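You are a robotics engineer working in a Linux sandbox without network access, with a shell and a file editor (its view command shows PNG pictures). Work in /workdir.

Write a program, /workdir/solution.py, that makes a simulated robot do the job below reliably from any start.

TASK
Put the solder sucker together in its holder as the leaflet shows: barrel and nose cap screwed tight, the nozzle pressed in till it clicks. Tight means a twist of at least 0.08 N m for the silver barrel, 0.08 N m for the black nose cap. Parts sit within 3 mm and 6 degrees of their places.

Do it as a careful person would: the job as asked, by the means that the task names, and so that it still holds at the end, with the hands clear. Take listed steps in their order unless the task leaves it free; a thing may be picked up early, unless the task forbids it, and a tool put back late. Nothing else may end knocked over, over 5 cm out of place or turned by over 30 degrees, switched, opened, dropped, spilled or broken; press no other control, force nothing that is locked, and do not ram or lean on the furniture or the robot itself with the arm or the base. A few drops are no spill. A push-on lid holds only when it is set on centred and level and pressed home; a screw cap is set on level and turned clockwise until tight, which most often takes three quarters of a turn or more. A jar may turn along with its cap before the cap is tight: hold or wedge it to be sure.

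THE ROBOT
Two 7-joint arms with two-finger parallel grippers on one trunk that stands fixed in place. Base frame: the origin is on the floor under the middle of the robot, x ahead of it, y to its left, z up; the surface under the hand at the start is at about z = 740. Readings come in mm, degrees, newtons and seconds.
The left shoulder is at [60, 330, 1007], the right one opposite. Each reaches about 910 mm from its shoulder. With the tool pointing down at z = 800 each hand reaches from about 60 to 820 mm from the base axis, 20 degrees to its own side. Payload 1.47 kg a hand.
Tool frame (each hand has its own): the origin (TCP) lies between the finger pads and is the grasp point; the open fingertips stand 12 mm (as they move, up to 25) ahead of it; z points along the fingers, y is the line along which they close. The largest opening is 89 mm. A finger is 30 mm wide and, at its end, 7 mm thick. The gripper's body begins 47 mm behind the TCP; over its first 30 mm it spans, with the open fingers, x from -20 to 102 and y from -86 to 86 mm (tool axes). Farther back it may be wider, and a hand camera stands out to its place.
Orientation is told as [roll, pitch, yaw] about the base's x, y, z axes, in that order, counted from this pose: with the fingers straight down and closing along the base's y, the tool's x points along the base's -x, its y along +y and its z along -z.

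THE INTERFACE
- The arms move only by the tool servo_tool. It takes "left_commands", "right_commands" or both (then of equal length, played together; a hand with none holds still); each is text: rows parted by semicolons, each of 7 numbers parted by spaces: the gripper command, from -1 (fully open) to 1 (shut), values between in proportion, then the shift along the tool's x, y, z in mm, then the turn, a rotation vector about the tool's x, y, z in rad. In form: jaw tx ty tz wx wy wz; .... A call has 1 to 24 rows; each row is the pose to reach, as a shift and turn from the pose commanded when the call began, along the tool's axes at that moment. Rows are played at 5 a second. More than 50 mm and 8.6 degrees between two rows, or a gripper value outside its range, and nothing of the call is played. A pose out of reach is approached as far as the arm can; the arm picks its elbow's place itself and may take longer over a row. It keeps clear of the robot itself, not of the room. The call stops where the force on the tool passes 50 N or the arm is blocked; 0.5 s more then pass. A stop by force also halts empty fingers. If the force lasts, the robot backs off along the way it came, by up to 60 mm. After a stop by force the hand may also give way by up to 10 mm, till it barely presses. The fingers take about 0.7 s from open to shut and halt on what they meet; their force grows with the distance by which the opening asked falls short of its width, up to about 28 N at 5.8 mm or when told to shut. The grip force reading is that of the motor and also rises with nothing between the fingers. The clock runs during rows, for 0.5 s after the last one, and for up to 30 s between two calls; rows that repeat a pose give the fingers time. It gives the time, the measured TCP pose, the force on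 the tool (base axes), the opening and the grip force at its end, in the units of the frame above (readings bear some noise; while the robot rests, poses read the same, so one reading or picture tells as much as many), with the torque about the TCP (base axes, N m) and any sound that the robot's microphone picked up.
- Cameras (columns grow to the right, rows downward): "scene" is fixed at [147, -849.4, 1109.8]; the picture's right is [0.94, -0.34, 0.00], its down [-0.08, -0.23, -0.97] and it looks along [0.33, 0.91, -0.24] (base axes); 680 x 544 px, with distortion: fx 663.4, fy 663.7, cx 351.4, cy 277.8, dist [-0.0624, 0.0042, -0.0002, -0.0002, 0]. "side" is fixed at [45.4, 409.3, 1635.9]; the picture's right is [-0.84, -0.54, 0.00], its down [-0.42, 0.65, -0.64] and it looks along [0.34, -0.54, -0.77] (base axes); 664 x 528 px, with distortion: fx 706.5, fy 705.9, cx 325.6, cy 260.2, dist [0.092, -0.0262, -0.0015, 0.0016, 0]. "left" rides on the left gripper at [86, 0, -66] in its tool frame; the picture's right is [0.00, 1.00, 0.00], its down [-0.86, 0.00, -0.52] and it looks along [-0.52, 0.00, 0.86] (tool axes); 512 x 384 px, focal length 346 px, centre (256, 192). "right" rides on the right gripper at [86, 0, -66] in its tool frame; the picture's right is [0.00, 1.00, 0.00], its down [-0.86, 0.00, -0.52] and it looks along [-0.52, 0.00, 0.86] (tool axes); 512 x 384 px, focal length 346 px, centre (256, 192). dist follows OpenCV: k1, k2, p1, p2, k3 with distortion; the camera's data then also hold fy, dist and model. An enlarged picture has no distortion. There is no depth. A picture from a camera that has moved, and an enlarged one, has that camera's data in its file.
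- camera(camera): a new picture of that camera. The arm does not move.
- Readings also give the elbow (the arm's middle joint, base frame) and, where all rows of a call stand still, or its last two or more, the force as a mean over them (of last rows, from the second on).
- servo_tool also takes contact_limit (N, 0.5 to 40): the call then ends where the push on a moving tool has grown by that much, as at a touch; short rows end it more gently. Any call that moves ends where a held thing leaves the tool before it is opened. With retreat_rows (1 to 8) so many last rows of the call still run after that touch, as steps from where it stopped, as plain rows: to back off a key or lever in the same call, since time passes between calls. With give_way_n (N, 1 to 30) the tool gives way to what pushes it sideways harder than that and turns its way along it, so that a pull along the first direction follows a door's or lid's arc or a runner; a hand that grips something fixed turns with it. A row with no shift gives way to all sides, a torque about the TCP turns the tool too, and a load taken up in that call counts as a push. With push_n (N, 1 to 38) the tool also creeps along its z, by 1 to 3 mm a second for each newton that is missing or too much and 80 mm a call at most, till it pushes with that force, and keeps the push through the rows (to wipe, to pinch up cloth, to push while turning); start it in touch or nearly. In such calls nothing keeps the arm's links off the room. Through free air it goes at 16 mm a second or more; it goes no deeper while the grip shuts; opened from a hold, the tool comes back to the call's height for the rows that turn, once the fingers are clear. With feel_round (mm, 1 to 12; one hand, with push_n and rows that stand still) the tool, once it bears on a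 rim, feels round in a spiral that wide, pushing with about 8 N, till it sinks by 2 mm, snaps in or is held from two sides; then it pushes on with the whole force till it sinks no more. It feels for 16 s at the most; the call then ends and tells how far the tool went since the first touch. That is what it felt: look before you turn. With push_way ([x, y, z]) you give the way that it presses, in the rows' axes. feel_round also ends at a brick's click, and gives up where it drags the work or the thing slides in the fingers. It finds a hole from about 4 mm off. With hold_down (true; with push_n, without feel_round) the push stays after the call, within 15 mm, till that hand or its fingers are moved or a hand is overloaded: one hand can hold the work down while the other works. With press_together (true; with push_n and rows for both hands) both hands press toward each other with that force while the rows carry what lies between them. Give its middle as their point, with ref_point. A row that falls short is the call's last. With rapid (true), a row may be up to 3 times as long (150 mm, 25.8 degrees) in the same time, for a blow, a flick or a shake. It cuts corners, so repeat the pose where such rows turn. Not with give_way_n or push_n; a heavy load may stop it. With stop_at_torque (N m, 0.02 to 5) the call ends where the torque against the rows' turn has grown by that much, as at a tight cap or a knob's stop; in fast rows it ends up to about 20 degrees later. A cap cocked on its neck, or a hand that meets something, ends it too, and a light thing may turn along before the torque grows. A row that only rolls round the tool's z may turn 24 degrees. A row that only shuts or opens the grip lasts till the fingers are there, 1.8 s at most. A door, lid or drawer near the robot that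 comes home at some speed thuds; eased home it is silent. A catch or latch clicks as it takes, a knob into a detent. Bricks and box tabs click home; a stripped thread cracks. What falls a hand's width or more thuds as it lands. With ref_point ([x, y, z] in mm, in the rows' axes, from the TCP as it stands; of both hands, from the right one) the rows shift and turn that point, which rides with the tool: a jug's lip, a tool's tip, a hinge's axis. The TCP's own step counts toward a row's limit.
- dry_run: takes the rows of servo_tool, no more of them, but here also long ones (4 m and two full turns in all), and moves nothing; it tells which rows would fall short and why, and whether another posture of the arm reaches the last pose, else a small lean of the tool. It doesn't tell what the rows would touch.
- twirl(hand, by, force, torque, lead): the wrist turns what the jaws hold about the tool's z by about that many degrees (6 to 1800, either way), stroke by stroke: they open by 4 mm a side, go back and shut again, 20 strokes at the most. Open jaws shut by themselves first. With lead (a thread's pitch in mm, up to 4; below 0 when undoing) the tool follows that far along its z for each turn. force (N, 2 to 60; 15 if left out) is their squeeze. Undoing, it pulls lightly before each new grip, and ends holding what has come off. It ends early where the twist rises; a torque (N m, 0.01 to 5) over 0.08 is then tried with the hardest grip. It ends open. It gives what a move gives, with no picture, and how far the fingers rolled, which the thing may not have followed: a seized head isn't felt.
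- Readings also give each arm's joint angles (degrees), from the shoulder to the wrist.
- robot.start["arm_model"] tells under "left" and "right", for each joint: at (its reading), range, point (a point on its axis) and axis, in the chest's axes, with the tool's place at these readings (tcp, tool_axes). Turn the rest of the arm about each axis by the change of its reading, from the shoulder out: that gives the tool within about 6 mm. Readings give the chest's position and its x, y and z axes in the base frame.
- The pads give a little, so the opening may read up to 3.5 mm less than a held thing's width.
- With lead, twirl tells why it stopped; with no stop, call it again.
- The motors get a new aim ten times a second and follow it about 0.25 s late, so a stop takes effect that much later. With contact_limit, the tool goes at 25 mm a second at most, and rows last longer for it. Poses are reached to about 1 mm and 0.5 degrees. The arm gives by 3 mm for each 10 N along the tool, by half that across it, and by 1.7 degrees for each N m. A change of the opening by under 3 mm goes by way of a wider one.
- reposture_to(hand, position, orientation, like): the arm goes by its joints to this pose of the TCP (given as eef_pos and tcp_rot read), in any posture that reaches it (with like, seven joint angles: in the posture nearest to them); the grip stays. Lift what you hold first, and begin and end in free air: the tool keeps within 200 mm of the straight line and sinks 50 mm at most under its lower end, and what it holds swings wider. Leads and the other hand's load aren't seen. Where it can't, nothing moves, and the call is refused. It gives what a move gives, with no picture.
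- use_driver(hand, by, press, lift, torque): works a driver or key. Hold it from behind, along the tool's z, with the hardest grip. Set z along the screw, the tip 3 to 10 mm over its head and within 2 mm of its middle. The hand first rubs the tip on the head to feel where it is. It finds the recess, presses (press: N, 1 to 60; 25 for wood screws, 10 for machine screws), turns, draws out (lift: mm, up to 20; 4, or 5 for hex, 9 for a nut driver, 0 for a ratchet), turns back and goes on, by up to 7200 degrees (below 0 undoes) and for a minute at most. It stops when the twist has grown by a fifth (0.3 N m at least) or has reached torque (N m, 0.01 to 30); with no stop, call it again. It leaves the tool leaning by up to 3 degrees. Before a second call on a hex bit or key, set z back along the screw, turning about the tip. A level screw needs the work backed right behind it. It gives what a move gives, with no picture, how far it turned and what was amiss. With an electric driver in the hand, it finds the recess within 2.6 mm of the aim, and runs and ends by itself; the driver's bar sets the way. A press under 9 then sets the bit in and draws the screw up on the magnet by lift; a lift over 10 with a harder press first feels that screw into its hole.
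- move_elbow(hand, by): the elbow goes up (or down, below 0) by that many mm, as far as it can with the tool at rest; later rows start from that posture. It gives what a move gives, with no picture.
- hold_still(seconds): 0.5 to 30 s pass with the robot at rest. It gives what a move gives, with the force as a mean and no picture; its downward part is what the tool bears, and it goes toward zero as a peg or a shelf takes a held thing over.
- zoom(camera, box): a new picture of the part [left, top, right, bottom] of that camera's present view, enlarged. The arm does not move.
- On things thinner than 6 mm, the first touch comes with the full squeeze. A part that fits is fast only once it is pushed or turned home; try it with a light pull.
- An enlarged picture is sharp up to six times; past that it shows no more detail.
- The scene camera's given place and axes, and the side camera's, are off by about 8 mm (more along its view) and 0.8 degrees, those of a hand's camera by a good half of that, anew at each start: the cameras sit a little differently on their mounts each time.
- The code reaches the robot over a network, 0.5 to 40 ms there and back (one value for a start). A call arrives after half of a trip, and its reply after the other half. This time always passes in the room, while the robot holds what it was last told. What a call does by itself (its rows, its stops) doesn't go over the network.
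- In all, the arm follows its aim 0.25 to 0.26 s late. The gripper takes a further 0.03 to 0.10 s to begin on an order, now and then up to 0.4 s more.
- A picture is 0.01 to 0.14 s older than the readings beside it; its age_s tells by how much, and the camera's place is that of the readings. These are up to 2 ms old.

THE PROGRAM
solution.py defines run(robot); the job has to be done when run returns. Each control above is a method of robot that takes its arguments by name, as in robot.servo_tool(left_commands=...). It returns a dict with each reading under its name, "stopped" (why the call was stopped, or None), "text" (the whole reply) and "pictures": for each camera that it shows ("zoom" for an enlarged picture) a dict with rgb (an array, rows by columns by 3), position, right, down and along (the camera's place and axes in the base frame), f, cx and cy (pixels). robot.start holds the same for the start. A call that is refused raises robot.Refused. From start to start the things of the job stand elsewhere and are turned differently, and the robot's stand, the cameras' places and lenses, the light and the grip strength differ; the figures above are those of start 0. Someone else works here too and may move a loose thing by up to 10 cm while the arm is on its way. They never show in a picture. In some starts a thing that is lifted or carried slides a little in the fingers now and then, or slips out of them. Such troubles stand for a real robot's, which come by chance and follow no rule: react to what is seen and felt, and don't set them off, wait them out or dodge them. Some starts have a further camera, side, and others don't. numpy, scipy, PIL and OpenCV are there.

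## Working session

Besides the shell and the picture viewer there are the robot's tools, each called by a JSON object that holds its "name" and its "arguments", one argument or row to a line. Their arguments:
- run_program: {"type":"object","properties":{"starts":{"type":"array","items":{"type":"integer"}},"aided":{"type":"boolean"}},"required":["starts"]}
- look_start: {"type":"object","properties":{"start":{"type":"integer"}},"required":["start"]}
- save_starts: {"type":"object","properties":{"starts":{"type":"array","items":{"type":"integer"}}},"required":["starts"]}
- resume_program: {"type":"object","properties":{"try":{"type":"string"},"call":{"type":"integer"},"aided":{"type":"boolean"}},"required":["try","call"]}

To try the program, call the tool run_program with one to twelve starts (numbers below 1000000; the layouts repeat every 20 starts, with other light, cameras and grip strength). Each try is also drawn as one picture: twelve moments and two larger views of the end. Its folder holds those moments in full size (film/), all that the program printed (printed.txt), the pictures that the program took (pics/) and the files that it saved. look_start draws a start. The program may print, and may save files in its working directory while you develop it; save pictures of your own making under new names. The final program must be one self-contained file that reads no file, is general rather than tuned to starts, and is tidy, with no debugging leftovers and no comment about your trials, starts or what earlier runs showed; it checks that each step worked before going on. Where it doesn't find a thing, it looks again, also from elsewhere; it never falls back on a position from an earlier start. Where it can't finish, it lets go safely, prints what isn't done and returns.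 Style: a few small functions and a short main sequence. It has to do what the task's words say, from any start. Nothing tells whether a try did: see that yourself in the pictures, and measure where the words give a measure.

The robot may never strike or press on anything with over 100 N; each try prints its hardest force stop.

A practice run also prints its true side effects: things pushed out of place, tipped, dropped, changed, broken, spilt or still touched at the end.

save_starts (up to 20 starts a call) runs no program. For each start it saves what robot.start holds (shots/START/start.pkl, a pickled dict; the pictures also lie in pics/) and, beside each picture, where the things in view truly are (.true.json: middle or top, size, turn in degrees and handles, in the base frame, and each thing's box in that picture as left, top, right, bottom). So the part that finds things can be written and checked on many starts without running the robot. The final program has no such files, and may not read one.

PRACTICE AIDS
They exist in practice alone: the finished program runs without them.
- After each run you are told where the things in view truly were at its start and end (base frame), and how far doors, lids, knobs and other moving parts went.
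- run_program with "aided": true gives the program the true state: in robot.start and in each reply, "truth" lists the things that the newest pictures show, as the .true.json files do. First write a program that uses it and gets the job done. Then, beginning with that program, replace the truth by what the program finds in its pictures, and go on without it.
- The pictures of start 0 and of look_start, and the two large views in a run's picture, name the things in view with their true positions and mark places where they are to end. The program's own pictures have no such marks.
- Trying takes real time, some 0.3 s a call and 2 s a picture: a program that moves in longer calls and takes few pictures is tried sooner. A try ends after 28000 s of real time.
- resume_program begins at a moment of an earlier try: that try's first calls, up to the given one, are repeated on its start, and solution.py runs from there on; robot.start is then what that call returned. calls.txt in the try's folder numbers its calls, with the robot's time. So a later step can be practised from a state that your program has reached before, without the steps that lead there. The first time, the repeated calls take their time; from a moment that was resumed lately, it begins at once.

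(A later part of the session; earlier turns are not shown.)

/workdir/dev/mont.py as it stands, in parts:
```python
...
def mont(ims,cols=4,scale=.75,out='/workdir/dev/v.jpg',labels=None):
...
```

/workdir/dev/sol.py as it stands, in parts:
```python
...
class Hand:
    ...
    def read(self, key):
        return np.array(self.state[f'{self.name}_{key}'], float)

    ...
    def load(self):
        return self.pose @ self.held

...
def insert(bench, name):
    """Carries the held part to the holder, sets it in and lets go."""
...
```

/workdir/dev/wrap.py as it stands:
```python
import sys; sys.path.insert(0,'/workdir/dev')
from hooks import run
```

View /workdir/runs/037_start152/film.png

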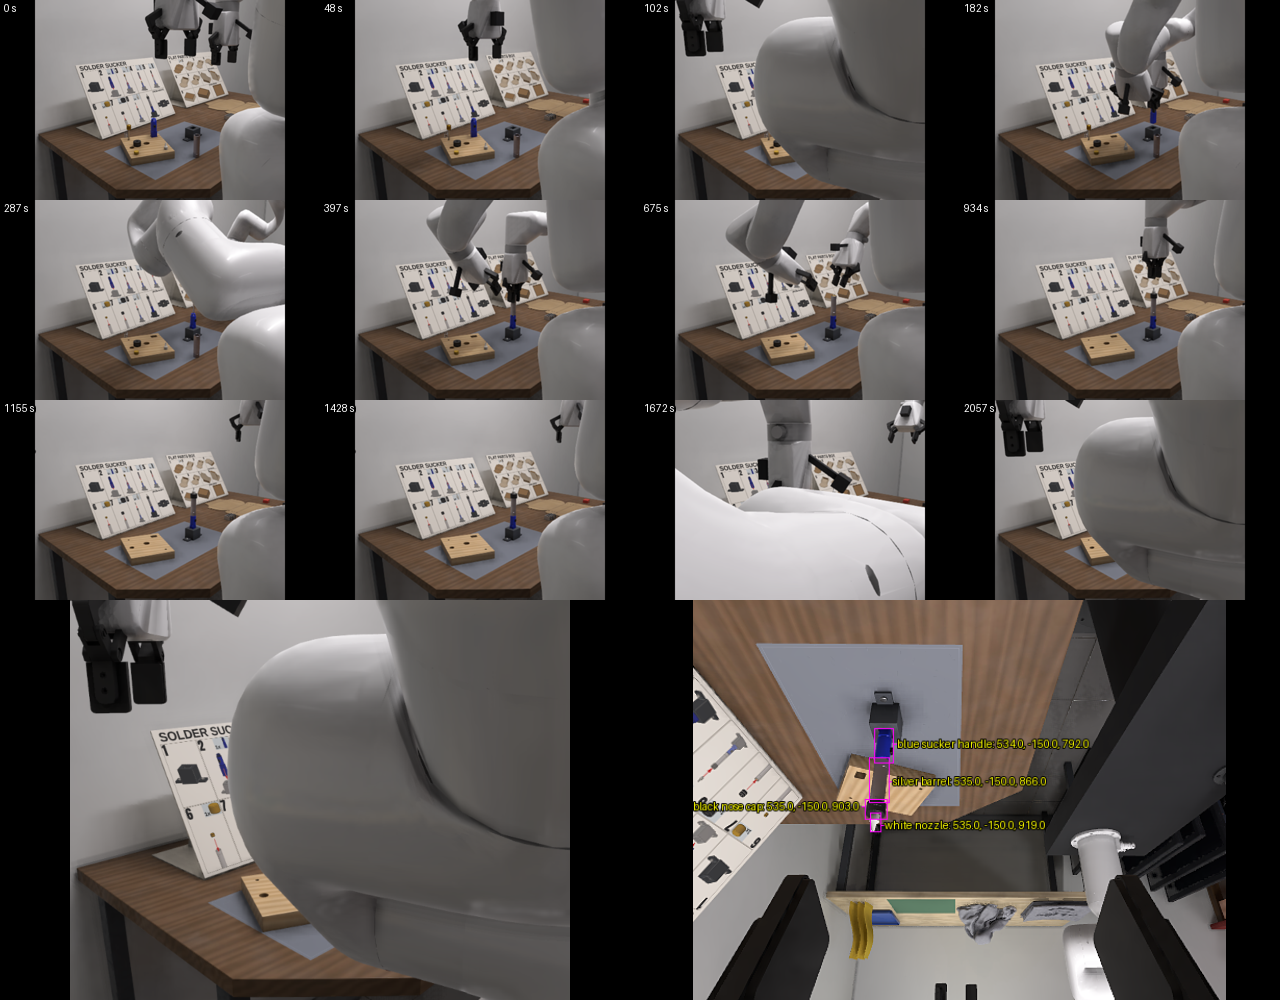

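```bash
cd /workdir; ls runs/037_start152/pics | sed -n 205,235p | tr '\n' ' '; echo; cat runs/037_start152/pics/$(ls runs/037_start152/pics | grep json | sed -n 110p); echo; ls runs/037_start157/pics | sed -n 210,280p | grep png| tr '\n' ' '; cat dev/mont.py; grep -h "fit nozzle" runs/03[02]_*/o.txt | awk '$7+0>900 || $8+0>900' | cut -c1-100 | awk '{print $3}' | tr '\n' ' '
```

```text
1120_zoom.json 1120_zoom.png 1122_zoom.json 1122_zoom.png 1124_zoom.json 1124_zoom.png 1134_zoom.json 1134_zoom.png 1136_zoom.json 1136_zoom.png 1141_zoom.json 1141_zoom.png 1143_zoom.json 1143_zoom.png 1153_zoom.json 1153_zoom.png 1156_zoom.json 1156_zoom.png 1158_zoom.json 1158_zoom.png 1163_zoom.json 1163_zoom.png 1165_zoom.json 1165_zoom.png 1167_zoom.json 1167_zoom.png 121_zoom.json 121_zoom.png 124_zoom.json 124_zoom.png 126_zoom.json 
{"position": [633.9, 62.4, 1029.4], "right": [0.9738, -0.227, -0.0039], "down": [-0.1925, -0.8347, 0.516], "along": [-0.1204, -0.5017, -0.8566], "f": 1412.4, "cx": 266.2, "cy": 514.7, "age_s": 0.1}
512_zoom.png 514_zoom.png 515_zoom.png 517_zoom.png 518_zoom.png 545_zoom.png 546_zoom.png 557_zoom.png 558_zoom.png 559_zoom.png 560_zoom.png 561_zoom.png 562_zoom.png 563_zoom.png 564_zoom.png 565_zoom.png 566_zoom.png 567_zoom.png 568_zoom.png 571_zoom.png 572_zoom.png 573_zoom.png 574_zoom.png 575_zoom.png 576_zoom.png 577_zoom.png 578_zoom.png 579_zoom.png 580_zoom.png 581_zoom.png 582_zoom.png 592_zoom.png 593_zoom.png 596_zoom.png 597_zoom.png import sys; sys.path[:0]=['/workdir/dev','/workdir']
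import pickle,numpy as np,cv2
def mont(ims,cols=4,scale=.75,out='/workdir/dev/v.jpg',labels=None):
    H=max(i.shape[0] for i in ims); W=max(i.shape[1] for i in ims)
    o=[]
    for k,i in enumerate(ims):
        t=np.zeros((H,W,3),np.uint8); t[:i.shape[0],:i.shape[1]]=i if i.ndim==3 else i[...,None]
        t=cv2.resize(t,None,fx=scale,fy=scale,interpolation=cv2.INTER_AREA if scale<1 else cv2.INTER_CUBIC)
        cv2.putText(t,str(labels[k] if labels else k),(4,16),0,.5,(255,255,0),1); o.append(t)
    cols=min(cols,len(o))
    while len(o)%cols: o.append(o[0]*0)
    cv2.imwrite(out,np.vstack([np.hstack(o[j:j+cols]) for j in range(0,len(o),cols)])[...,::-1],[cv2.IMWRITE_JPEG_QUALITY,93])
if __name__=='__main__':
    L=pickle.load(open(sys.argv[1]+'/log.pkl','rb'))
    idx=eval(sys.argv[2]) if len(sys.argv)>2 else range(len(L))
    mont([L[i]['rgb'] for i in idx],int(sys.argv[3]) if len(sys.argv)>3 else 4,float(sys.argv[4]) if len(sys.argv)>4 else .6,labels=[f"{i} {L[i].get('tag','')}" for i in idx])
0.35 0.41 0.30 0.32 0.33 0.37 0.27 0.38 0.25 0.33 0.26 0.40 0.23 0.20 0.38 0.20 0.22 0.37 0.40 0.42 0.21 0.30 0.35 0.34 0.40 0.24 0.40 0.31 0.39 0.31 0.39 0.29 0.31 0.25 0.38 0.34 0.40 0.33 0.33 0.31 0.34 0.28 0.37 0.27 0.36 0.24 0.31 0.23 0.42 0.36 0.41 0.30 0.44 
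```

```bash
cd /workdir; for s in 152 157; do ls runs/037_start$s/pics | grep png | sed 's/_zoom.png//' | sort -n | awk '$1>490 && $1<620' | tr '\n' ' '; echo; done; for d in runs/030_* runs/032_*; do echo -n "$d: "; grep "fit nozzle" $d/o.txt | tail -1 | cut -c1-170; done
```

```text
506 507 516 518 531 532 534 535 537 538 560 561 573 574 575 576 577 578 579 580 581 582 583 584 587 588 589 590 591 592 593 594 595 596 597 598 608 609 616 618 
493 495 511 512 514 515 517 518 545 546 557 558 559 560 561 562 563 564 565 566 567 568 571 572 573 574 575 576 577 578 579 580 581 582 592 593 596 597 
runs/030_start128:   fit nozzle 0.41 foot [434.73   0.   905.44] axis [ 0.76 -0.07] yaw -1.0 | moved [-0.08 -0.34  0.29] top [ 0.23 -0.38  0.29] pics [71, 72]
runs/030_start129:   fit nozzle 0.32 foot [435.35   0.24 905.55] axis [-0.08  0.22] yaw -0.1 | moved [ 0.43 -0.16  0.14] top [ 0.46 -0.08  0.14] pics [68, 69]
runs/030_start130:   fit nozzle 0.37 foot [434.93 -99.9  905.51] axis [0.26 0.15] yaw -1.2 | moved [0.27 0.22 0.23] top [0.41 0.37 0.23] pics [68, 69]
runs/030_start131: runs/030_start132:   fit nozzle 0.38 foot [ 534.85 -149.4   905.11] axis [ 0.61 -0.29] yaw 0.3 | moved [0.44 0.31 0.07] top [0.81 0.25 0.07] pics [72, 73]
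runs/030_start133:   fit nozzle 0.33 foot [484.95 -49.69 905.81] axis [-0.03  0.44] yaw 0.3 | moved [-0.09 -0.47  0.31] top [-0.07 -0.4   0.31] pics [72, 73]
runs/030_start134:   fit nozzle 0.40 foot [484.41 -49.85 906.12] axis [0.19 0.87] yaw -1.9 | moved [-0.03 -0.04  0.45] top [-0.    0.26  0.45] pics [68, 69]
runs/030_start135:   fit nozzle 0.21 foot [485.13 -49.63 903.22] axis [ 0.21 -0.48] yaw 0.6 | moved [ 0.34  0.1  -1.75] top [ 0.44 -0.08 -1.75] pics [113, 114]
runs/030_start136:   fit nozzle 0.35 foot [435.09 -49.87 906.3 ] axis [ 0.4  -0.07] yaw -1.5 | moved [0.15 0.01 0.15] top [0.3  0.04 0.15] pics [71, 72]
runs/030_start137:   fit nozzle 0.40 foot [535.49 -49.7  905.12] axis [ 0.41 -0.48] yaw -0.4 | moved [-0.03 -0.02  0.19] top [ 0.28 -0.23  0.19] pics [68, 69]
runs/030_start138:   fit nozzle 0.40 foot [ 435.4  -199.98  905.24] axis [0.1  0.61] yaw -1.2 | moved [ 0.4  -0.22 -0.18] top [ 0.52  0.09 -0.18] pics [68, 69]
runs/030_start139:   fit nozzle 0.39 foot [434.76 -50.04 905.83] axis [ 0.46 -0.08] yaw -1.0 | moved [-0.46  0.15  0.1 ] top [-0.23  0.17  0.1 ] pics [72, 73]
runs/032_start140:   fit nozzle 0.39 foot [ 435.02 -100.04  905.93] axis [0.69 0.06] yaw -0.1 | moved [ 0.01 -0.29  0.07] top [ 0.37 -0.31  0.07] pics [68, 69]
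runs/032_start141:   fit nozzle 0.31 foot [435.05 -49.89 905.58] axis [0.54 0.08] yaw -0.4 | moved [ 0.06 -0.17  0.09] top [ 0.35 -0.15  0.09] pics [68, 69]
runs/032_start142:   fit nozzle 0.38 foot [484.96 -49.84 906.36] axis [ 0.05 -0.09] yaw 0.2 | moved [-0.19 -0.06 -5.11] top [-0.2  -0.11 -5.11] pics [68, 69]
runs/032_start143:   fit nozzle 0.40 foot [484.75   0.06 905.41] axis [0.16 0.52] yaw -1.0 | moved [-0.28 -0.14  0.  ] top [-0.1   0.06 -0.  ] pics [77, 78]
runs/032_start144:   fit nozzle 0.33 foot [485.17 -49.81 905.53] axis [-0.1  -0.43] yaw -1.0 | moved [ 0.17 -0.07 -5.91] top [ 0.13 -0.28 -5.91] pics [68, 69]
runs/032_start145:   fit nozzle 0.34 foot [ 534.9  -100.08  906.11] axis [0.45 0.48] yaw -1.4 | moved [-0.27 -0.22 -5.72] top [-0.05 -0.06 -5.72] pics [68, 69]
runs/032_start146:   fit nozzle 0.37 foot [484.59 -49.64 905.72] axis [0.59 0.45] yaw -1.0 | moved [-0.17 -0.3   0.37] top [ 0.02 -0.15  0.37] pics [74, 75]
runs/032_start147:   fit nozzle 0.36 foot [ 484.52 -200.55  905.69] axis [1.05 0.17] yaw 0.3 | moved [-0.24 -0.18 -5.89] top [ 0.2  -0.06 -5.89] pics [68, 69]
runs/032_start148:   fit nozzle 0.31 foot [434.54   0.37 905.61] axis [ 0.42 -0.65] yaw -0.1 | moved [-0.43  0.26 -5.86] top [-0.15 -0.05 -5.86] pics [68, 69]
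runs/032_start149:   fit nozzle 0.42 foot [435.11   0.16 906.1 ] axis [0.26 0.23] yaw -1.8 | moved [ 0.06 -0.44 -5.42] top [ 0.25 -0.39 -5.42] pics [68, 69]
runs/032_start150:   fit nozzle 0.41 foot [ 434.37 -100.05  905.68] axis [0.51 0.94] yaw -0.6 | moved [-0.22 -0.56 -5.65] top [ 0.03 -0.15 -5.66] pics [71, 72]
runs/032_start151:   fit nozzle 0.44 foot [ 434.81 -199.7   905.9 ] axis [ 0.1 -0.4] yaw -0.2 | moved [-0.39  0.15 -5.43] top [-0.38  0.02 -5.43] pics [70, 71]
```

```bash
cd /workdir; python - <<'E'
import sys; sys.path.insert(0,'dev')
import cv2,json
from mont import mont
L=[(152,560),(152,561),(152,608),(152,609),(157,545),(157,546),(157,592),(157,593)]
mont([cv2.imread(f'runs/037_start{s}/pics/{i}_zoom.png')[...,::-1] for s,i in L],4,.7,labels=[f'{s} {i}' for s,i in L])
for s,i in L: print(s,i,open(f'runs/037_start{s}/pics/{i}_zoom.json').read())
E
```

```text
152 560 {"position": [535.1, 94.5, 1052.9], "right": [1.0, -0.0011, 0.0022], "down": [-0.0024, -0.4362, 0.8998], "along": [-0.0, -0.8998, -0.4362], "f": 1526.1, "cx": 273.7, "cy": 291.3, "age_s": 0.081}
152 561 {"position": [448.1, -149.6, 1060.9], "right": [0.0018, 1.0, -0.0025], "down": [0.8551, -0.0002, 0.5184], "along": [0.5184, -0.003, -0.8551], "f": 936.6, "cx": 249.2, "cy": 185.2, "age_s": 0.09}
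152 608 {"position": [530.3, 93.7, 1049.6], "right": [1.0, -0.003, -0.0047], "down": [0.0029, -0.4424, 0.8968], "along": [-0.0048, -0.8968, -0.4424], "f": 1513.0, "cx": 236.3, "cy": 264.2, "age_s": 0.095}
152 609 {"position": [449.9, -149.2, 1059.9], "right": [0.003, 1.0, 0.0045], "down": [0.8587, -0.0048, 0.5124], "along": [0.5124, 0.0023, -0.8587], "f": 926.8, "cx": 257.3, "cy": 182.6, "age_s": 0.094}
157 545 {"position": [536.7, 193.4, 1051.4], "right": [1.0, -0.0082, -0.0038], "down": [-0.0002, -0.4391, 0.8985], "along": [-0.0091, -0.8985, -0.4391], "f": 1539.4, "cx": 271.6, "cy": 258.8, "age_s": 0.035}
157 546 {"position": [447.8, -50.0, 1060.2], "right": [0.0024, 1.0, -0.0007], "down": [0.8559, -0.0017, 0.5171], "along": [0.5171, -0.0018, -0.8559], "f": 935.0, "cx": 279.0, "cy": 189.3, "age_s": 0.038}
157 592 {"position": [536.6, 193.1, 1052.3], "right": [1.0, 0.0023, -0.0054], "down": [0.0058, -0.4358, 0.9], "along": [-0.0002, -0.9, -0.4358], "f": 1539.4, "cx": 284.9, "cy": 272.1, "age_s": 0.019}
157 593 {"position": [447.1, -50.4, 1058.3], "right": [-0.001, 1.0, -0.0044], "down": [0.8575, 0.0032, 0.5145], "along": [0.5145, -0.0033, -0.8575], "f": 926.8, "cx": 276.1, "cy": 174.6, "age_s": 0.022}
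```

View /workdir/dev/v.jpg

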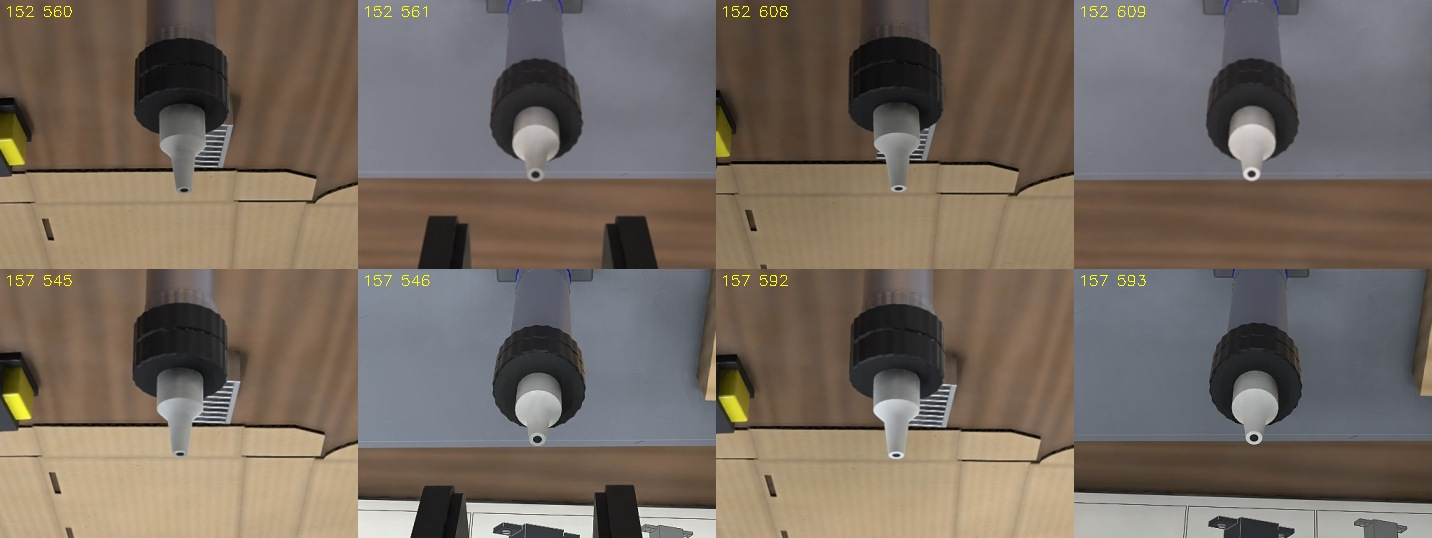

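```bash
cd /workdir; grep -h -A2 "NEG " runs/02[012]_*/o.txt | grep "fit" | awk '{print $2,$3}' | sort | awk '{a[$1]=a[$1]" "$2} END{for(k in a) print k,a[k]}'; python - <<'E'
import glob,re,collections
# scores of the after-checks in unaided runs
import pickle,sys
sys.path.insert(0,'/workdir/dev')
import sol
S=collections.defaultdict(list)
for d in sorted(glob.glob('/workdir/runs/03[02]_*')+glob.glob('/workdir/runs/023_*')):
    try: F=pickle.load(open(d+'/fits.pkl','rb'))
    except Exception as e: print(d,e); continue
    for f in F:
        if len(f['views'])==2 and tuple(f['spread'])[:2]==(.7,.7) and f['name']!='stack': S[f['name']].append(round(float(f['score']),2))
for k,v in S.items(): print(k,sorted(v))
E
cp dev/wrap.py solution.py; ls dev/NEG
```

```text
barrel  0.07 0.08 0.08 0.09 0.09 0.10 0.11 0.43 0.44 0.45 0.46 0.46 0.47 0.47 0.48 0.48 0.48 0.49 0.50 0.51 0.55
cap  0.07 0.07 0.08 0.09 0.10 0.12 0.12 0.39 0.39 0.39 0.40 0.40 0.41 0.42 0.43 0.47 0.47 0.47 0.49 0.49 0.51
piston  0.06 0.07 0.08 0.08 0.09 0.17 0.18 0.33 0.40 0.41 0.42 0.42 0.43 0.44 0.45 0.46 0.47 0.48 0.49 0.50 0.53
stack  0.19 0.20 0.20 0.20 0.20 0.21 0.22 0.23 0.27 0.27 0.28 0.28 0.29 0.30 0.30 0.30 0.32 0.33 0.33 0.34 0.35 0.35 0.36 0.36 0.36 0.36 0.36 0.37 0.37 0.38 0.38 0.39 0.39 0.40 0.42
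spring  0.29 0.29 0.29 0.30 0.31 0.31 0.32 0.33 0.33 0.33 0.33 0.34 0.35 0.35 0.35 0.35 0.36 0.36 0.37 0.37 0.37 0.38 0.38 0.38 0.38 0.38 0.38 0.38 0.38 0.39 0.39 0.40 0.40 0.40 0.41 0.41 0.41 0.41 0.41 0.41 0.41 0.41 0.42 0.43 0.44 0.44
filter  0.15 0.16 0.24 0.32 0.32 0.32 0.32 0.32 0.33 0.34 0.34 0.35 0.35 0.35 0.37 0.37 0.38 0.38 0.38 0.38 0.39 0.39 0.40 0.44 0.45 0.45 0.46 0.46 0.46 0.46 0.46 0.46 0.46 0.47 0.47 0.47 0.47 0.47 0.48 0.48 0.48 0.48 0.49 0.49 0.49 0.50 0.51 0.51 0.51 0.52
nozzle  0.03 0.03 0.04 0.04 0.04 0.05 0.05 0.22 0.24 0.26 0.27 0.28 0.29 0.31 0.37 0.37 0.40 0.42 0.43 0.44 0.47
handle  0.00 0.01 0.01 0.02 0.03 0.04 0.04 0.04 0.05 0.05 0.05 0.05 0.05 0.05 0.05 0.05 0.08 0.09 0.09 0.09 0.34 0.34 0.36 0.36 0.36 0.36 0.36 0.37 0.39 0.40 0.40 0.41 0.41 0.41 0.42 0.43
/workdir/runs/023_start124 [Errno 2] No such file or directory: '/workdir/runs/023_start124/fits.pkl'
/workdir/runs/023_start126 [Errno 2] No such file or directory: '/workdir/runs/023_start126/fits.pkl'
handle [0.05, 0.37, 0.38, 0.38, 0.38, 0.38, 0.38, 0.39, 0.39, 0.39, 0.39, 0.39, 0.4, 0.4, 0.4, 0.4, 0.41, 0.41, 0.41, 0.41, 0.41, 0.41, 0.42, 0.42, 0.42, 0.42, 0.42, 0.42, 0.43, 0.43, 0.43]
piston [0.06, 0.08, 0.08, 0.08, 0.17, 0.28, 0.38, 0.38, 0.38, 0.4, 0.4, 0.41, 0.41, 0.41, 0.42, 0.42, 0.42, 0.42, 0.42, 0.43, 0.43, 0.43, 0.43, 0.43, 0.44, 0.44, 0.44, 0.44, 0.44, 0.44, 0.44, 0.45, 0.46, 0.47]
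barrel [0.41, 0.41, 0.42, 0.43, 0.45, 0.45, 0.45, 0.46, 0.46, 0.46, 0.46, 0.46, 0.46, 0.47, 0.47, 0.47, 0.47, 0.47, 0.47, 0.48, 0.48, 0.48, 0.49, 0.49, 0.49, 0.49, 0.49, 0.5, 0.52]
cap [0.1, 0.11, 0.33, 0.36, 0.36, 0.36, 0.38, 0.38, 0.38, 0.38, 0.39, 0.39, 0.39, 0.39, 0.39, 0.39, 0.4, 0.4, 0.4, 0.4, 0.4, 0.4, 0.4, 0.41, 0.41, 0.41, 0.41, 0.41, 0.42, 0.42, 0.42]
nozzle [0.2, 0.2, 0.21, 0.22, 0.31, 0.31, 0.32, 0.33, 0.33, 0.34, 0.35, 0.36, 0.36, 0.37, 0.37, 0.37, 0.37, 0.37, 0.38, 0.38, 0.38, 0.38, 0.39, 0.39, 0.4, 0.4, 0.4, 0.4, 0.4, 0.4, 0.41, 0.41, 0.42, 0.42, 0.42, 0.44]ls: cannot access 'dev/NEG': No such file or directory
```

{"name": "run_program", "arguments": {
  "starts": [152,157],
  "aided": true
}}

```text
start 152: the program ran to its end; ended at 952 s after 526 calls; force stops 0; side effects: none; picture: runs/038_start152/film.png
truly, at the start (base frame, mm): blue sucker handle middle [603.0, -14.0, 789.0], turned -115.0 degrees; brass piston middle [643.0, 67.0, 783.0], turned -115.0 degrees; steel spring middle [673.0, 56.0, 760.0], turned -43.0 degrees; yellow filter middle [541.0, 119.0, 771.0], turned -115.0 degrees; silver barrel middle [430.0, -36.0, 777.0], turned 35.0 degrees; black nose cap middle [586.0, 78.0, 774.0], turned 3.0 degrees; white nozzle middle [500.0, 32.0, 774.0], turned -115.0 degrees; sucker parts block middle [573.0, 51.0, 753.0], turned -115.0 degrees; yellow taped transformer middle [425.0, -440.0, 754.0], turned -84.0 degrees; silver heat sink middle [545.0, -440.0, 750.0], turned -95.0 degrees
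truly, at the end (base frame, mm): blue sucker handle middle [534.0, -150.0, 792.0], turned -92.0 degrees; brass piston middle [535.0, -150.0, 814.0], turned -117.0 degrees; steel spring middle [535.0, -151.0, 872.0], turned -48.0 degrees; yellow filter middle [535.0, -149.0, 897.0], turned -122.0 degrees; silver barrel middle [535.0, -150.0, 866.0], turned 34.0 degrees; black nose cap middle [535.0, -150.0, 903.0], turned 1.0 degrees; white nozzle middle [535.0, -150.0, 919.0], turned -116.0 degrees; yellow taped transformer middle [425.0, -440.0, 754.0], turned -84.0 degrees; silver heat sink middle [545.0, -440.0, 750.0], turned -95.0 degrees; brown flat box left front ear middle [407.0, -526.0, 741.0], turned to -0.0 degrees (shut 90.0, open 0.0); brown flat box left side middle [502.0, -526.0, 741.0], turned to 0.0 degrees (shut 90.0, open 0.0); brown flat box left back ear middle [593.0, -526.0, 741.0], turned to 0.0 degrees (shut 90.0, open 0.0)
truly, parts that move: brown flat box left back ear turns from 90 (shut) to 0 (open) degrees: 0 at the start, 0 to 0 on the way, 0 at the end; brown flat box left lid wing turns from 90 (shut) to 0 (open) degrees: 0 at the start, 0 to 0 on the way, 0 at the end; brown flat box left side turns from 90 (shut) to 0 (open) degrees: 0 at the start, 0 to 0 on the way, 0 at the end; brown flat box left front ear turns from 90 (shut) to 0 (open) degrees: -0 at the start, -0 to -0 on the way, -0 at the end; brown flat box back wall turns from 90 (shut) to 0 (open) degrees: -0 at the start, -0 to -0 on the way, -0 at the end; brown flat box lid turns from 90 (shut) to 0 (open) degrees: -0 at the start, -0 to -0 on the way, -0 at the end

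start 157: the program ran to its end; ended at 2070 s after 1122 calls; force stops 0; side effects: none; picture: runs/038_start157/film.png
truly, at the start (base frame, mm): blue sucker handle middle [602.0, 58.0, 789.0], turned -91.0 degrees; brass piston middle [605.0, 149.0, 783.0], turned -91.0 degrees; steel spring middle [436.0, -51.0, 760.0], turned -83.0 degrees; yellow filter middle [561.0, 47.0, 771.0], turned -147.0 degrees; silver barrel middle [683.0, 45.0, 777.0], turned -163.0 degrees; black nose cap middle [508.0, 144.0, 774.0], turned 95.0 degrees; white nozzle middle [490.0, 58.0, 774.0], turned -91.0 degrees; sucker parts block middle [549.0, 105.0, 753.0], turned -91.0 degrees; yellow taped transformer middle [425.0, -340.0, 754.0], turned -84.0 degrees; silver heat sink middle [545.0, -340.0, 750.0], turned -95.0 degrees; brown flat box left front ear middle [407.0, -426.0, 741.0], turned to -0.0 degrees (shut 90.0, open 0.0)
truly, at the end (base frame, mm): blue sucker handle middle [533.0, -50.0, 792.0], turned -91.0 degrees; brass piston middle [534.0, -51.0, 814.0], turned -93.0 degrees; steel spring middle [536.0, -50.0, 872.0], turned -42.0 degrees; yellow filter middle [555.0, 104.0, 750.0], turned -149.0 degrees; silver barrel middle [535.0, -50.0, 866.0], turned -163.0 degrees; black nose cap middle [508.0, 144.0, 774.0], turned 95.0 degrees; white nozzle middle [490.0, 58.0, 774.0], turned -91.0 degrees; brown flat box left front ear middle [407.0, -426.0, 741.0], turned to -0.0 degrees (shut 90.0, open 0.0); yellow taped transformer middle [425.0, -340.0, 754.0], turned -84.0 degrees; brown flat box left side middle [501.0, -426.0, 741.0], turned to 0.0 degrees (shut 90.0, open 0.0); brown flat box front wall middle [410.0, -540.0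, 741.0], turned to -0.0 degrees (shut 90.0, open 0.0); brown flat box wall top middle [384.0, -540.0, 741.0], turned to -0.0 degrees (shut 90.0, open 0.0); brown flat box inner wall middle [358.0, -540.0, 741.0], turned to 0.0 degrees (shut 90.0, open 0.0); brown flat box middle [501.0, -540.0, 741.0], turned -90.0 degrees; silver heat sink middle [545.0, -340.0, 750.0], turned -95.0 degrees; brown flat box left back ear middle [592.0, -426.0, 741.0], turned to 0.0 degrees (shut 90.0, open 0.0)
truly, parts that move: brown flat box left front ear turns from 90 (shut) to 0 (open) degrees: -0 at the start, -0 to -0 on the way, -0 at the end; brown flat box left side turns from 90 (shut) to 0 (open) degrees: 0 at the start, 0 to 0 on the way, 0 at the end; brown flat box left back ear turns from 90 (shut) to 0 (open) degrees: 0 at the start, 0 to 0 on the way, 0 at the end; brown flat box front wall turns from 90 (shut) to 0 (open) degrees: -0 at the start, -0 to -0 on the way, -0 at the end; brown flat box wall top turns from 90 (shut) to 0 (open) degrees: -0 at the start, -0 to -0 on the way, -0 at the end; brown flat box inner wall turns from 90 (shut) to 0 (open) degrees: 0 at the start, 0 to 0 on the way, 0 at the end; brown flat box left lid wing turns from 90 (shut) to 0 (open) degrees: 0 at the start, 0 to 0 on the way, 0 at the end
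A try at the filter failed: the filter was not found
A try at the filter failed: the filter was not found
A try at the filter failed: the filter was not found
A try at the filter failed: the filter was not found
A try at the filter failed: the filter was not found
A try at the filter failed: the filter was not found
Not put in: filter, cap, nozzle; the filter could not be put in
```

```bash
cd /workdir; cp dev/sol.py solution.py; grep "fit nozzle" runs/038_start152/o.txt | cut -c1-170; grep -n "filter\|>>\|loose" runs/038_start157/o.txt | cut -c1-260 | head -40
```

```text
  fit nozzle 0.42 foot [500.19  31.97 760.03] axis [ 0.23 -0.07] yaw 0.0 | moved [0.19 0.47 0.03] top [0.3  0.44 0.03] pics [60, 61]
  fit nozzle 0.30 foot [ 535.85 -149.8   926.8 ] axis [-0.31  0.48] yaw -0.3 | moved [-0.26  0.21  0.07] top [-0.42  0.33  0.07] pics [62, 63, 64]
  fit nozzle 0.38 foot [ 534.39 -149.7   905.85] axis [ 0.55 -0.3 ] yaw 0.1 | moved [-0.31  0.03 -5.49] top [-0.06 -0.06 -5.49] pics [68, 69]
10:  search filter [(0.34, 560, 46, 766), (0.1, 624, 146, 766), (0.1, 622, 170, 766), (0.1, 634, 144, 740)]
14:  loose {'handle': [604, 58, 745], 'piston': [605, 147, 745], 'barrel': [683, 44, 740], 'spring': [437, -52, 740], 'filter': [560, 46, 766], 'cap': [509, 144, 766], 'nozzle': [490, 58, 760]}
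31:  fit filter 0.07 foot [557.77  42.75 765.9 ] axis [0. 0.] yaw 0.0 | moved [-2.23 -3.75 -0.1 ] top [-2.23 -3.75 -0.1 ] pics [41, 42]
32:  fit filter 0.05 foot [636.16 147.78 766.07] axis [0. 0.] yaw 0.0 | moved [11.66  2.28  0.07] top [11.66  2.28  0.07] pics [43, 44]
33:  fit filter 0.13 foot [613.73 166.71 765.94] axis [0. 0.] yaw 0.0 | moved [-7.77 -2.79 -0.06] top [-7.77 -2.79 -0.06] pics [45, 46]
34:  fit filter 0.07 foot [643.32 144.14 740.05] axis [0. 0.] yaw 0.0 | moved [9.82 0.14 0.05] top [9.82 0.14 0.05] pics [47, 48]
35:>> A try at the filter failed: the filter was not found
36:  search filter [(0.19, 554, 102, 766), (0.17, 560, 104, 740), (0.07, 521, -66, 766), (0.07, 474, 44, 766)]
39:  search filter [(0.19, 554, 102, 766), (0.15, 560, 104, 740), (0.13, 553, 97, 773, 108), (0.12, 559, 100, 747, 84), (0.04, 625, 159, 773, 180), (0.04, 618, 46, 773, 180), (0.03, 625, 58, 747, 180), (0.03, 622, 64, 773, 180), (0.02, 597, 54, 773, 84), (0.02
40:  note filter 25 s
41:  loose {'filter': [554, 102, 766], 'cap': [509, 144, 766], 'nozzle': [490, 58, 760]}
43:  fit filter 0.13 foot [554.2  103.98 766.1 ] axis [0. 0.] yaw 0.0 | moved [0.2  1.98 0.1 ] top [0.2  1.98 0.1 ] pics [50, 51]
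45:  fit filter 0.12 foot [551.78 104.09 765.98] axis [0. 0.] yaw 0.0 | moved [-2.22  2.09 -0.02] top [-2.22  2.09 -0.02] pics [52, 53]
47:  fit filter 0.17 foot [557.64 100.21 740.15] axis [0. 0.] yaw 0.0 | moved [-2.36 -3.29  0.15] top [-2.36 -3.29  0.15] pics [54, 55]
49:  fit filter 0.14 foot [562.95  96.47 740.1 ] axis [0. 0.] yaw 0.0 | moved [ 2.95 -7.03  0.1 ] top [ 2.95 -7.03  0.1 ] pics [56, 57]
51:  fit filter 0.15 foot [554.26 105.48 772.52] axis [ 19.02 -53.87] yaw 108.7 | moved [-0.93 -4.18  2.7 ] top [-0.16 -4.43  2.66] pics [58, 59, 60]
52:  fit filter 0.09 foot [474.58  42.97 765.87] axis [0. 0.] yaw 0.0 | moved [ 0.08 -0.53 -0.13] top [ 0.08 -0.53 -0.13] pics [61, 62]
53:  fit filter 0.19 foot [620.21 166.12 772.83] axis [56.81 -1.46] yaw -0.7 | moved [-0.62 -7.12  5.21] top [-1.9  -6.86  5.12] pics [63, 64, 65]
54:  fit filter 0.21 foot [603.83  53.96 775.2 ] axis [56.53 -0.83] yaw -0.4 | moved [ 1.75 -7.46 -3.67] top [ 0.14 -7.32 -3.8 ] pics [66, 67, 68]
55:  fit filter 0.06 foot [620.4   64.7  774.54] axis [56.88 -0.96] yaw -0.5 | moved [ 1.09 -0.2   8.4 ] top [-0.1  -0.03  8.33] pics [69, 70, 71]
56:  fit filter 0.20 foot [604.02  45.71 773.05] axis [ 1.48 56.56] yaw -93.8 | moved [-0.4   7.82 -7.04] top [ 1.17  7.04 -7.19] pics [72, 73, 74]
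58:  fit filter 0.13 foot [675.86  48.93 747.58] axis [56.61 -0.05] yaw -0.0 | moved [ 0.13 -3.93  0.86] top [-1.41 -3.92  0.74] pics [75, 76, 77]
60:  fit filter 0.14 foot [607.96  62.59 740.04] axis [0. 0.] yaw 0.0 | moved [-10.54   2.59   0.04] top [-10.54   2.59   0.04] pics [78, 79]
61:>> A try at the filter failed: the filter was not found
62:  search filter [(0.19, 554, 102, 766), (0.16, 560, 104, 740), (0.07, 474, 44, 766), (0.07, 478, 166, 766)]
65:  search filter [(0.19, 554, 102, 766), (0.16, 560, 104, 740), (0.13, 553, 97, 773, 108), (0.11, 554, 102, 747, 12), (0.04, 624, 158, 773, 180), (0.04, 618, 46, 773, 180), (0.03, 626, 64, 747, -156), (0.03, 622, 64, 773, 180), (0.03, 685, 50, 747, 180), (0.
66:  note filter 17 s
67:  loose {'filter': [554, 102, 766], 'cap': [509, 144, 766], 'nozzle': [490, 58, 760]}
69:  fit filter 0.12 foot [551.45 104.01 765.83] axis [0. 0.] yaw 0.0 | moved [-2.55  2.01 -0.17] top [-2.55  2.01 -0.17] pics [81, 82]
70:  fit filter 0.12 foot [551.48 104.12 765.87] axis [0. 0.] yaw 0.0 | moved [-2.52  2.12 -0.13] top [-2.52  2.12 -0.13] pics [83, 84]
72:  fit filter 0.17 foot [557.79 100.42 739.99] axis [0. 0.] yaw 0.0 | moved [-2.21 -3.08 -0.01] top [-2.21 -3.08 -0.01] pics [85, 86]
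74:  fit filter 0.14 foot [562.79  96.6  740.07] axis [0. 0.] yaw 0.0 | moved [ 2.79 -6.9   0.07] top [ 2.79 -6.9   0.07] pics [87, 88]
76:  fit filter 0.15 foot [554.77 105.84 772.39] axis [ 14.53 -55.35] yaw 106.4 | moved [-1.06 -4.77  2.51] top [-0.56 -4.2   2.48] pics [89, 90, 91]
77:  fit filter 0.09 foot [474.46  42.62 766.01] axis [0. 0.] yaw 0.0 | moved [-0.04 -0.88  0.01] top [-0.04 -0.88  0.01] pics [92, 93]
78:  fit filter 0.08 foot [477.16 169.28 765.87] axis [0. 0.] yaw 0.0 | moved [-0.34  2.78 -0.13] top [-0.34  2.78 -0.13] pics [94, 95]
79:  fit filter 0.14 foot [630.45 165.75 774.18] axis [-57.04   1.46] yaw -0.7 | moved [ 0.73  8.25 -6.95] top [ 1.64  8.5  -6.99] pics [96, 97, 98]
80:  fit filter 0.21 foot [603.73  54.15 774.96] axis [56.55 -0.89] yaw -0.4 | moved [ 1.51 -7.65 -3.77] top [-0.1  -7.49 -3.9 ] pics [99, 100, 101]
81:  fit filter 0.17 foot [630.69  64.84 773.28] axis [-56.92   1.26] yaw -0.6 | moved [-0.17  0.34 -8.69] top [ 0.95  0.56 -8.75] pics [102, 103, 104]
82:  fit filter 0.10 foot [681.71  48.5  742.44] axis [-57.11   0.26] yaw -0.1 | moved [-5.01 -1.    3.29] top [-4.2  -0.96  3.25] pics [105, 106, 107]
84:  fit filter 0.13 foot [608.02  62.86 740.02] axis [0. 0.] yaw 0.0 | moved [-10.48   2.86   0.02] top [-10.48   2.86   0.02] pics [108, 109]
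```

View /workdir/runs/038_start157/film.png

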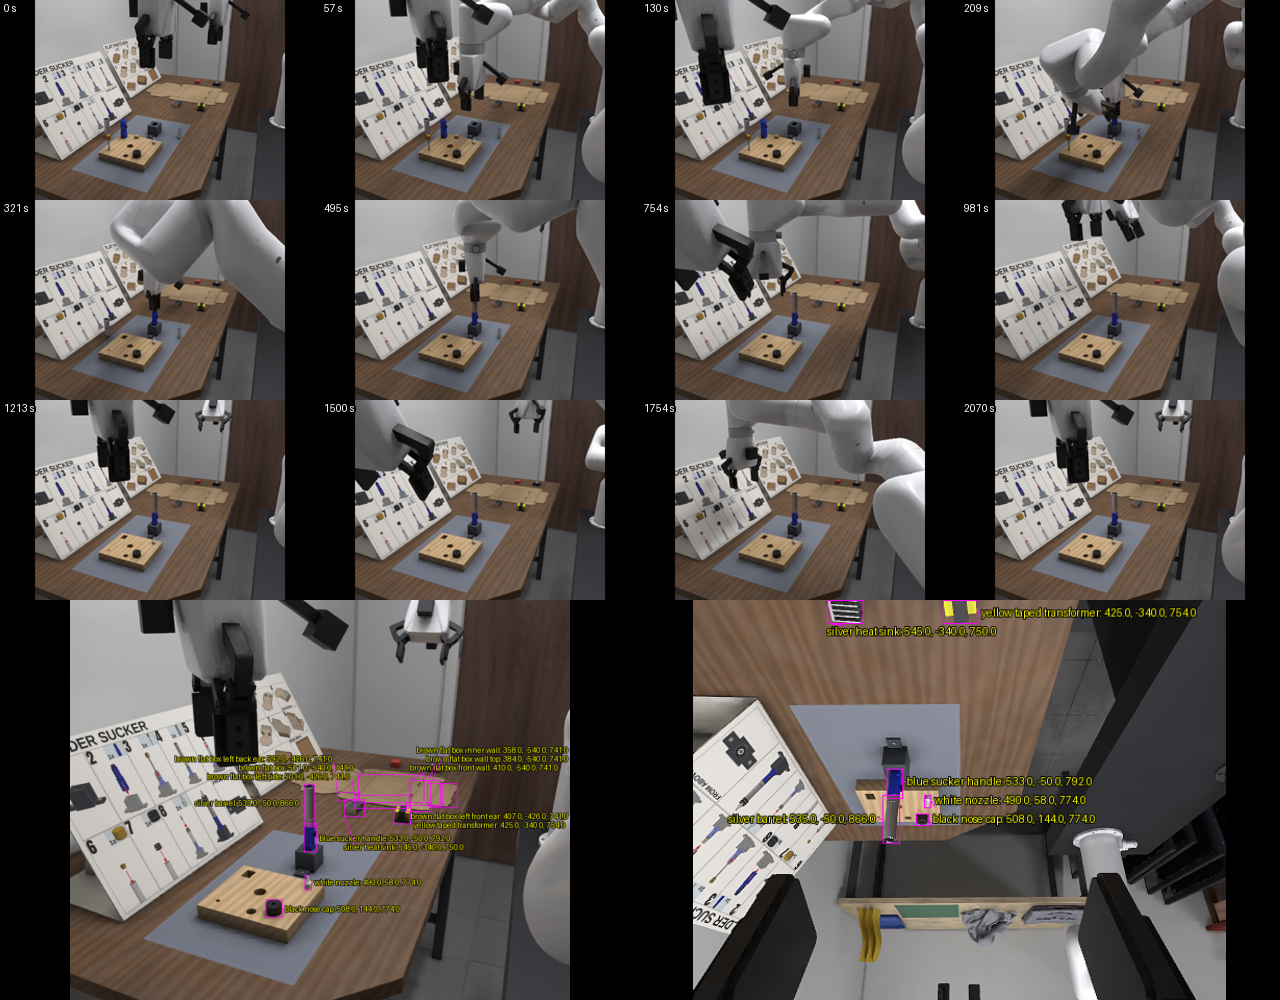

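```bash
cd /workdir; python dev/m.py runs/038_start157 "[41,42,50,51,58,59]" 3 .8 2>&1 | tail -2; cat dev/m.py
```

```text
      ~~~~~~~~~~~~~~~~~~~~~~~~~~~~~~~~~~~~~~~~~~^^^
IndexError: list index out of range
import sys,glob,cv2
from mont import mont
d=glob.glob(f'/workdir/runs/{sys.argv[1]}*')[0]; fs=[]
for i in eval(sys.argv[2]):
    fs+=glob.glob(f'{d}/d/{i:03d}_*') if i>0 else glob.glob(f'{d}/pics/{-i:03d}_*.png')+glob.glob(f'{d}/pics/{-i:03d}_*.jpg')
mont([cv2.imread(f)[...,::-1] for f in fs],int(sys.argv[3]) if len(sys.argv)>3 else 4,float(sys.argv[4]) if len(sys.argv)>4 else .6,labels=[f.split('/')[-1][:-4] for f in fs])
```

View /workdir/dev/v.jpg

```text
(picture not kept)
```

```bash
cd /workdir; python dev/m.py 038_start157 "[41,42,50,51,58,59]" 3 .8 2>&1 | tail -2; grep -n "moved\|someone\|Someone" runs/038_start157/c.txt | head
```

```text
(no output)
```

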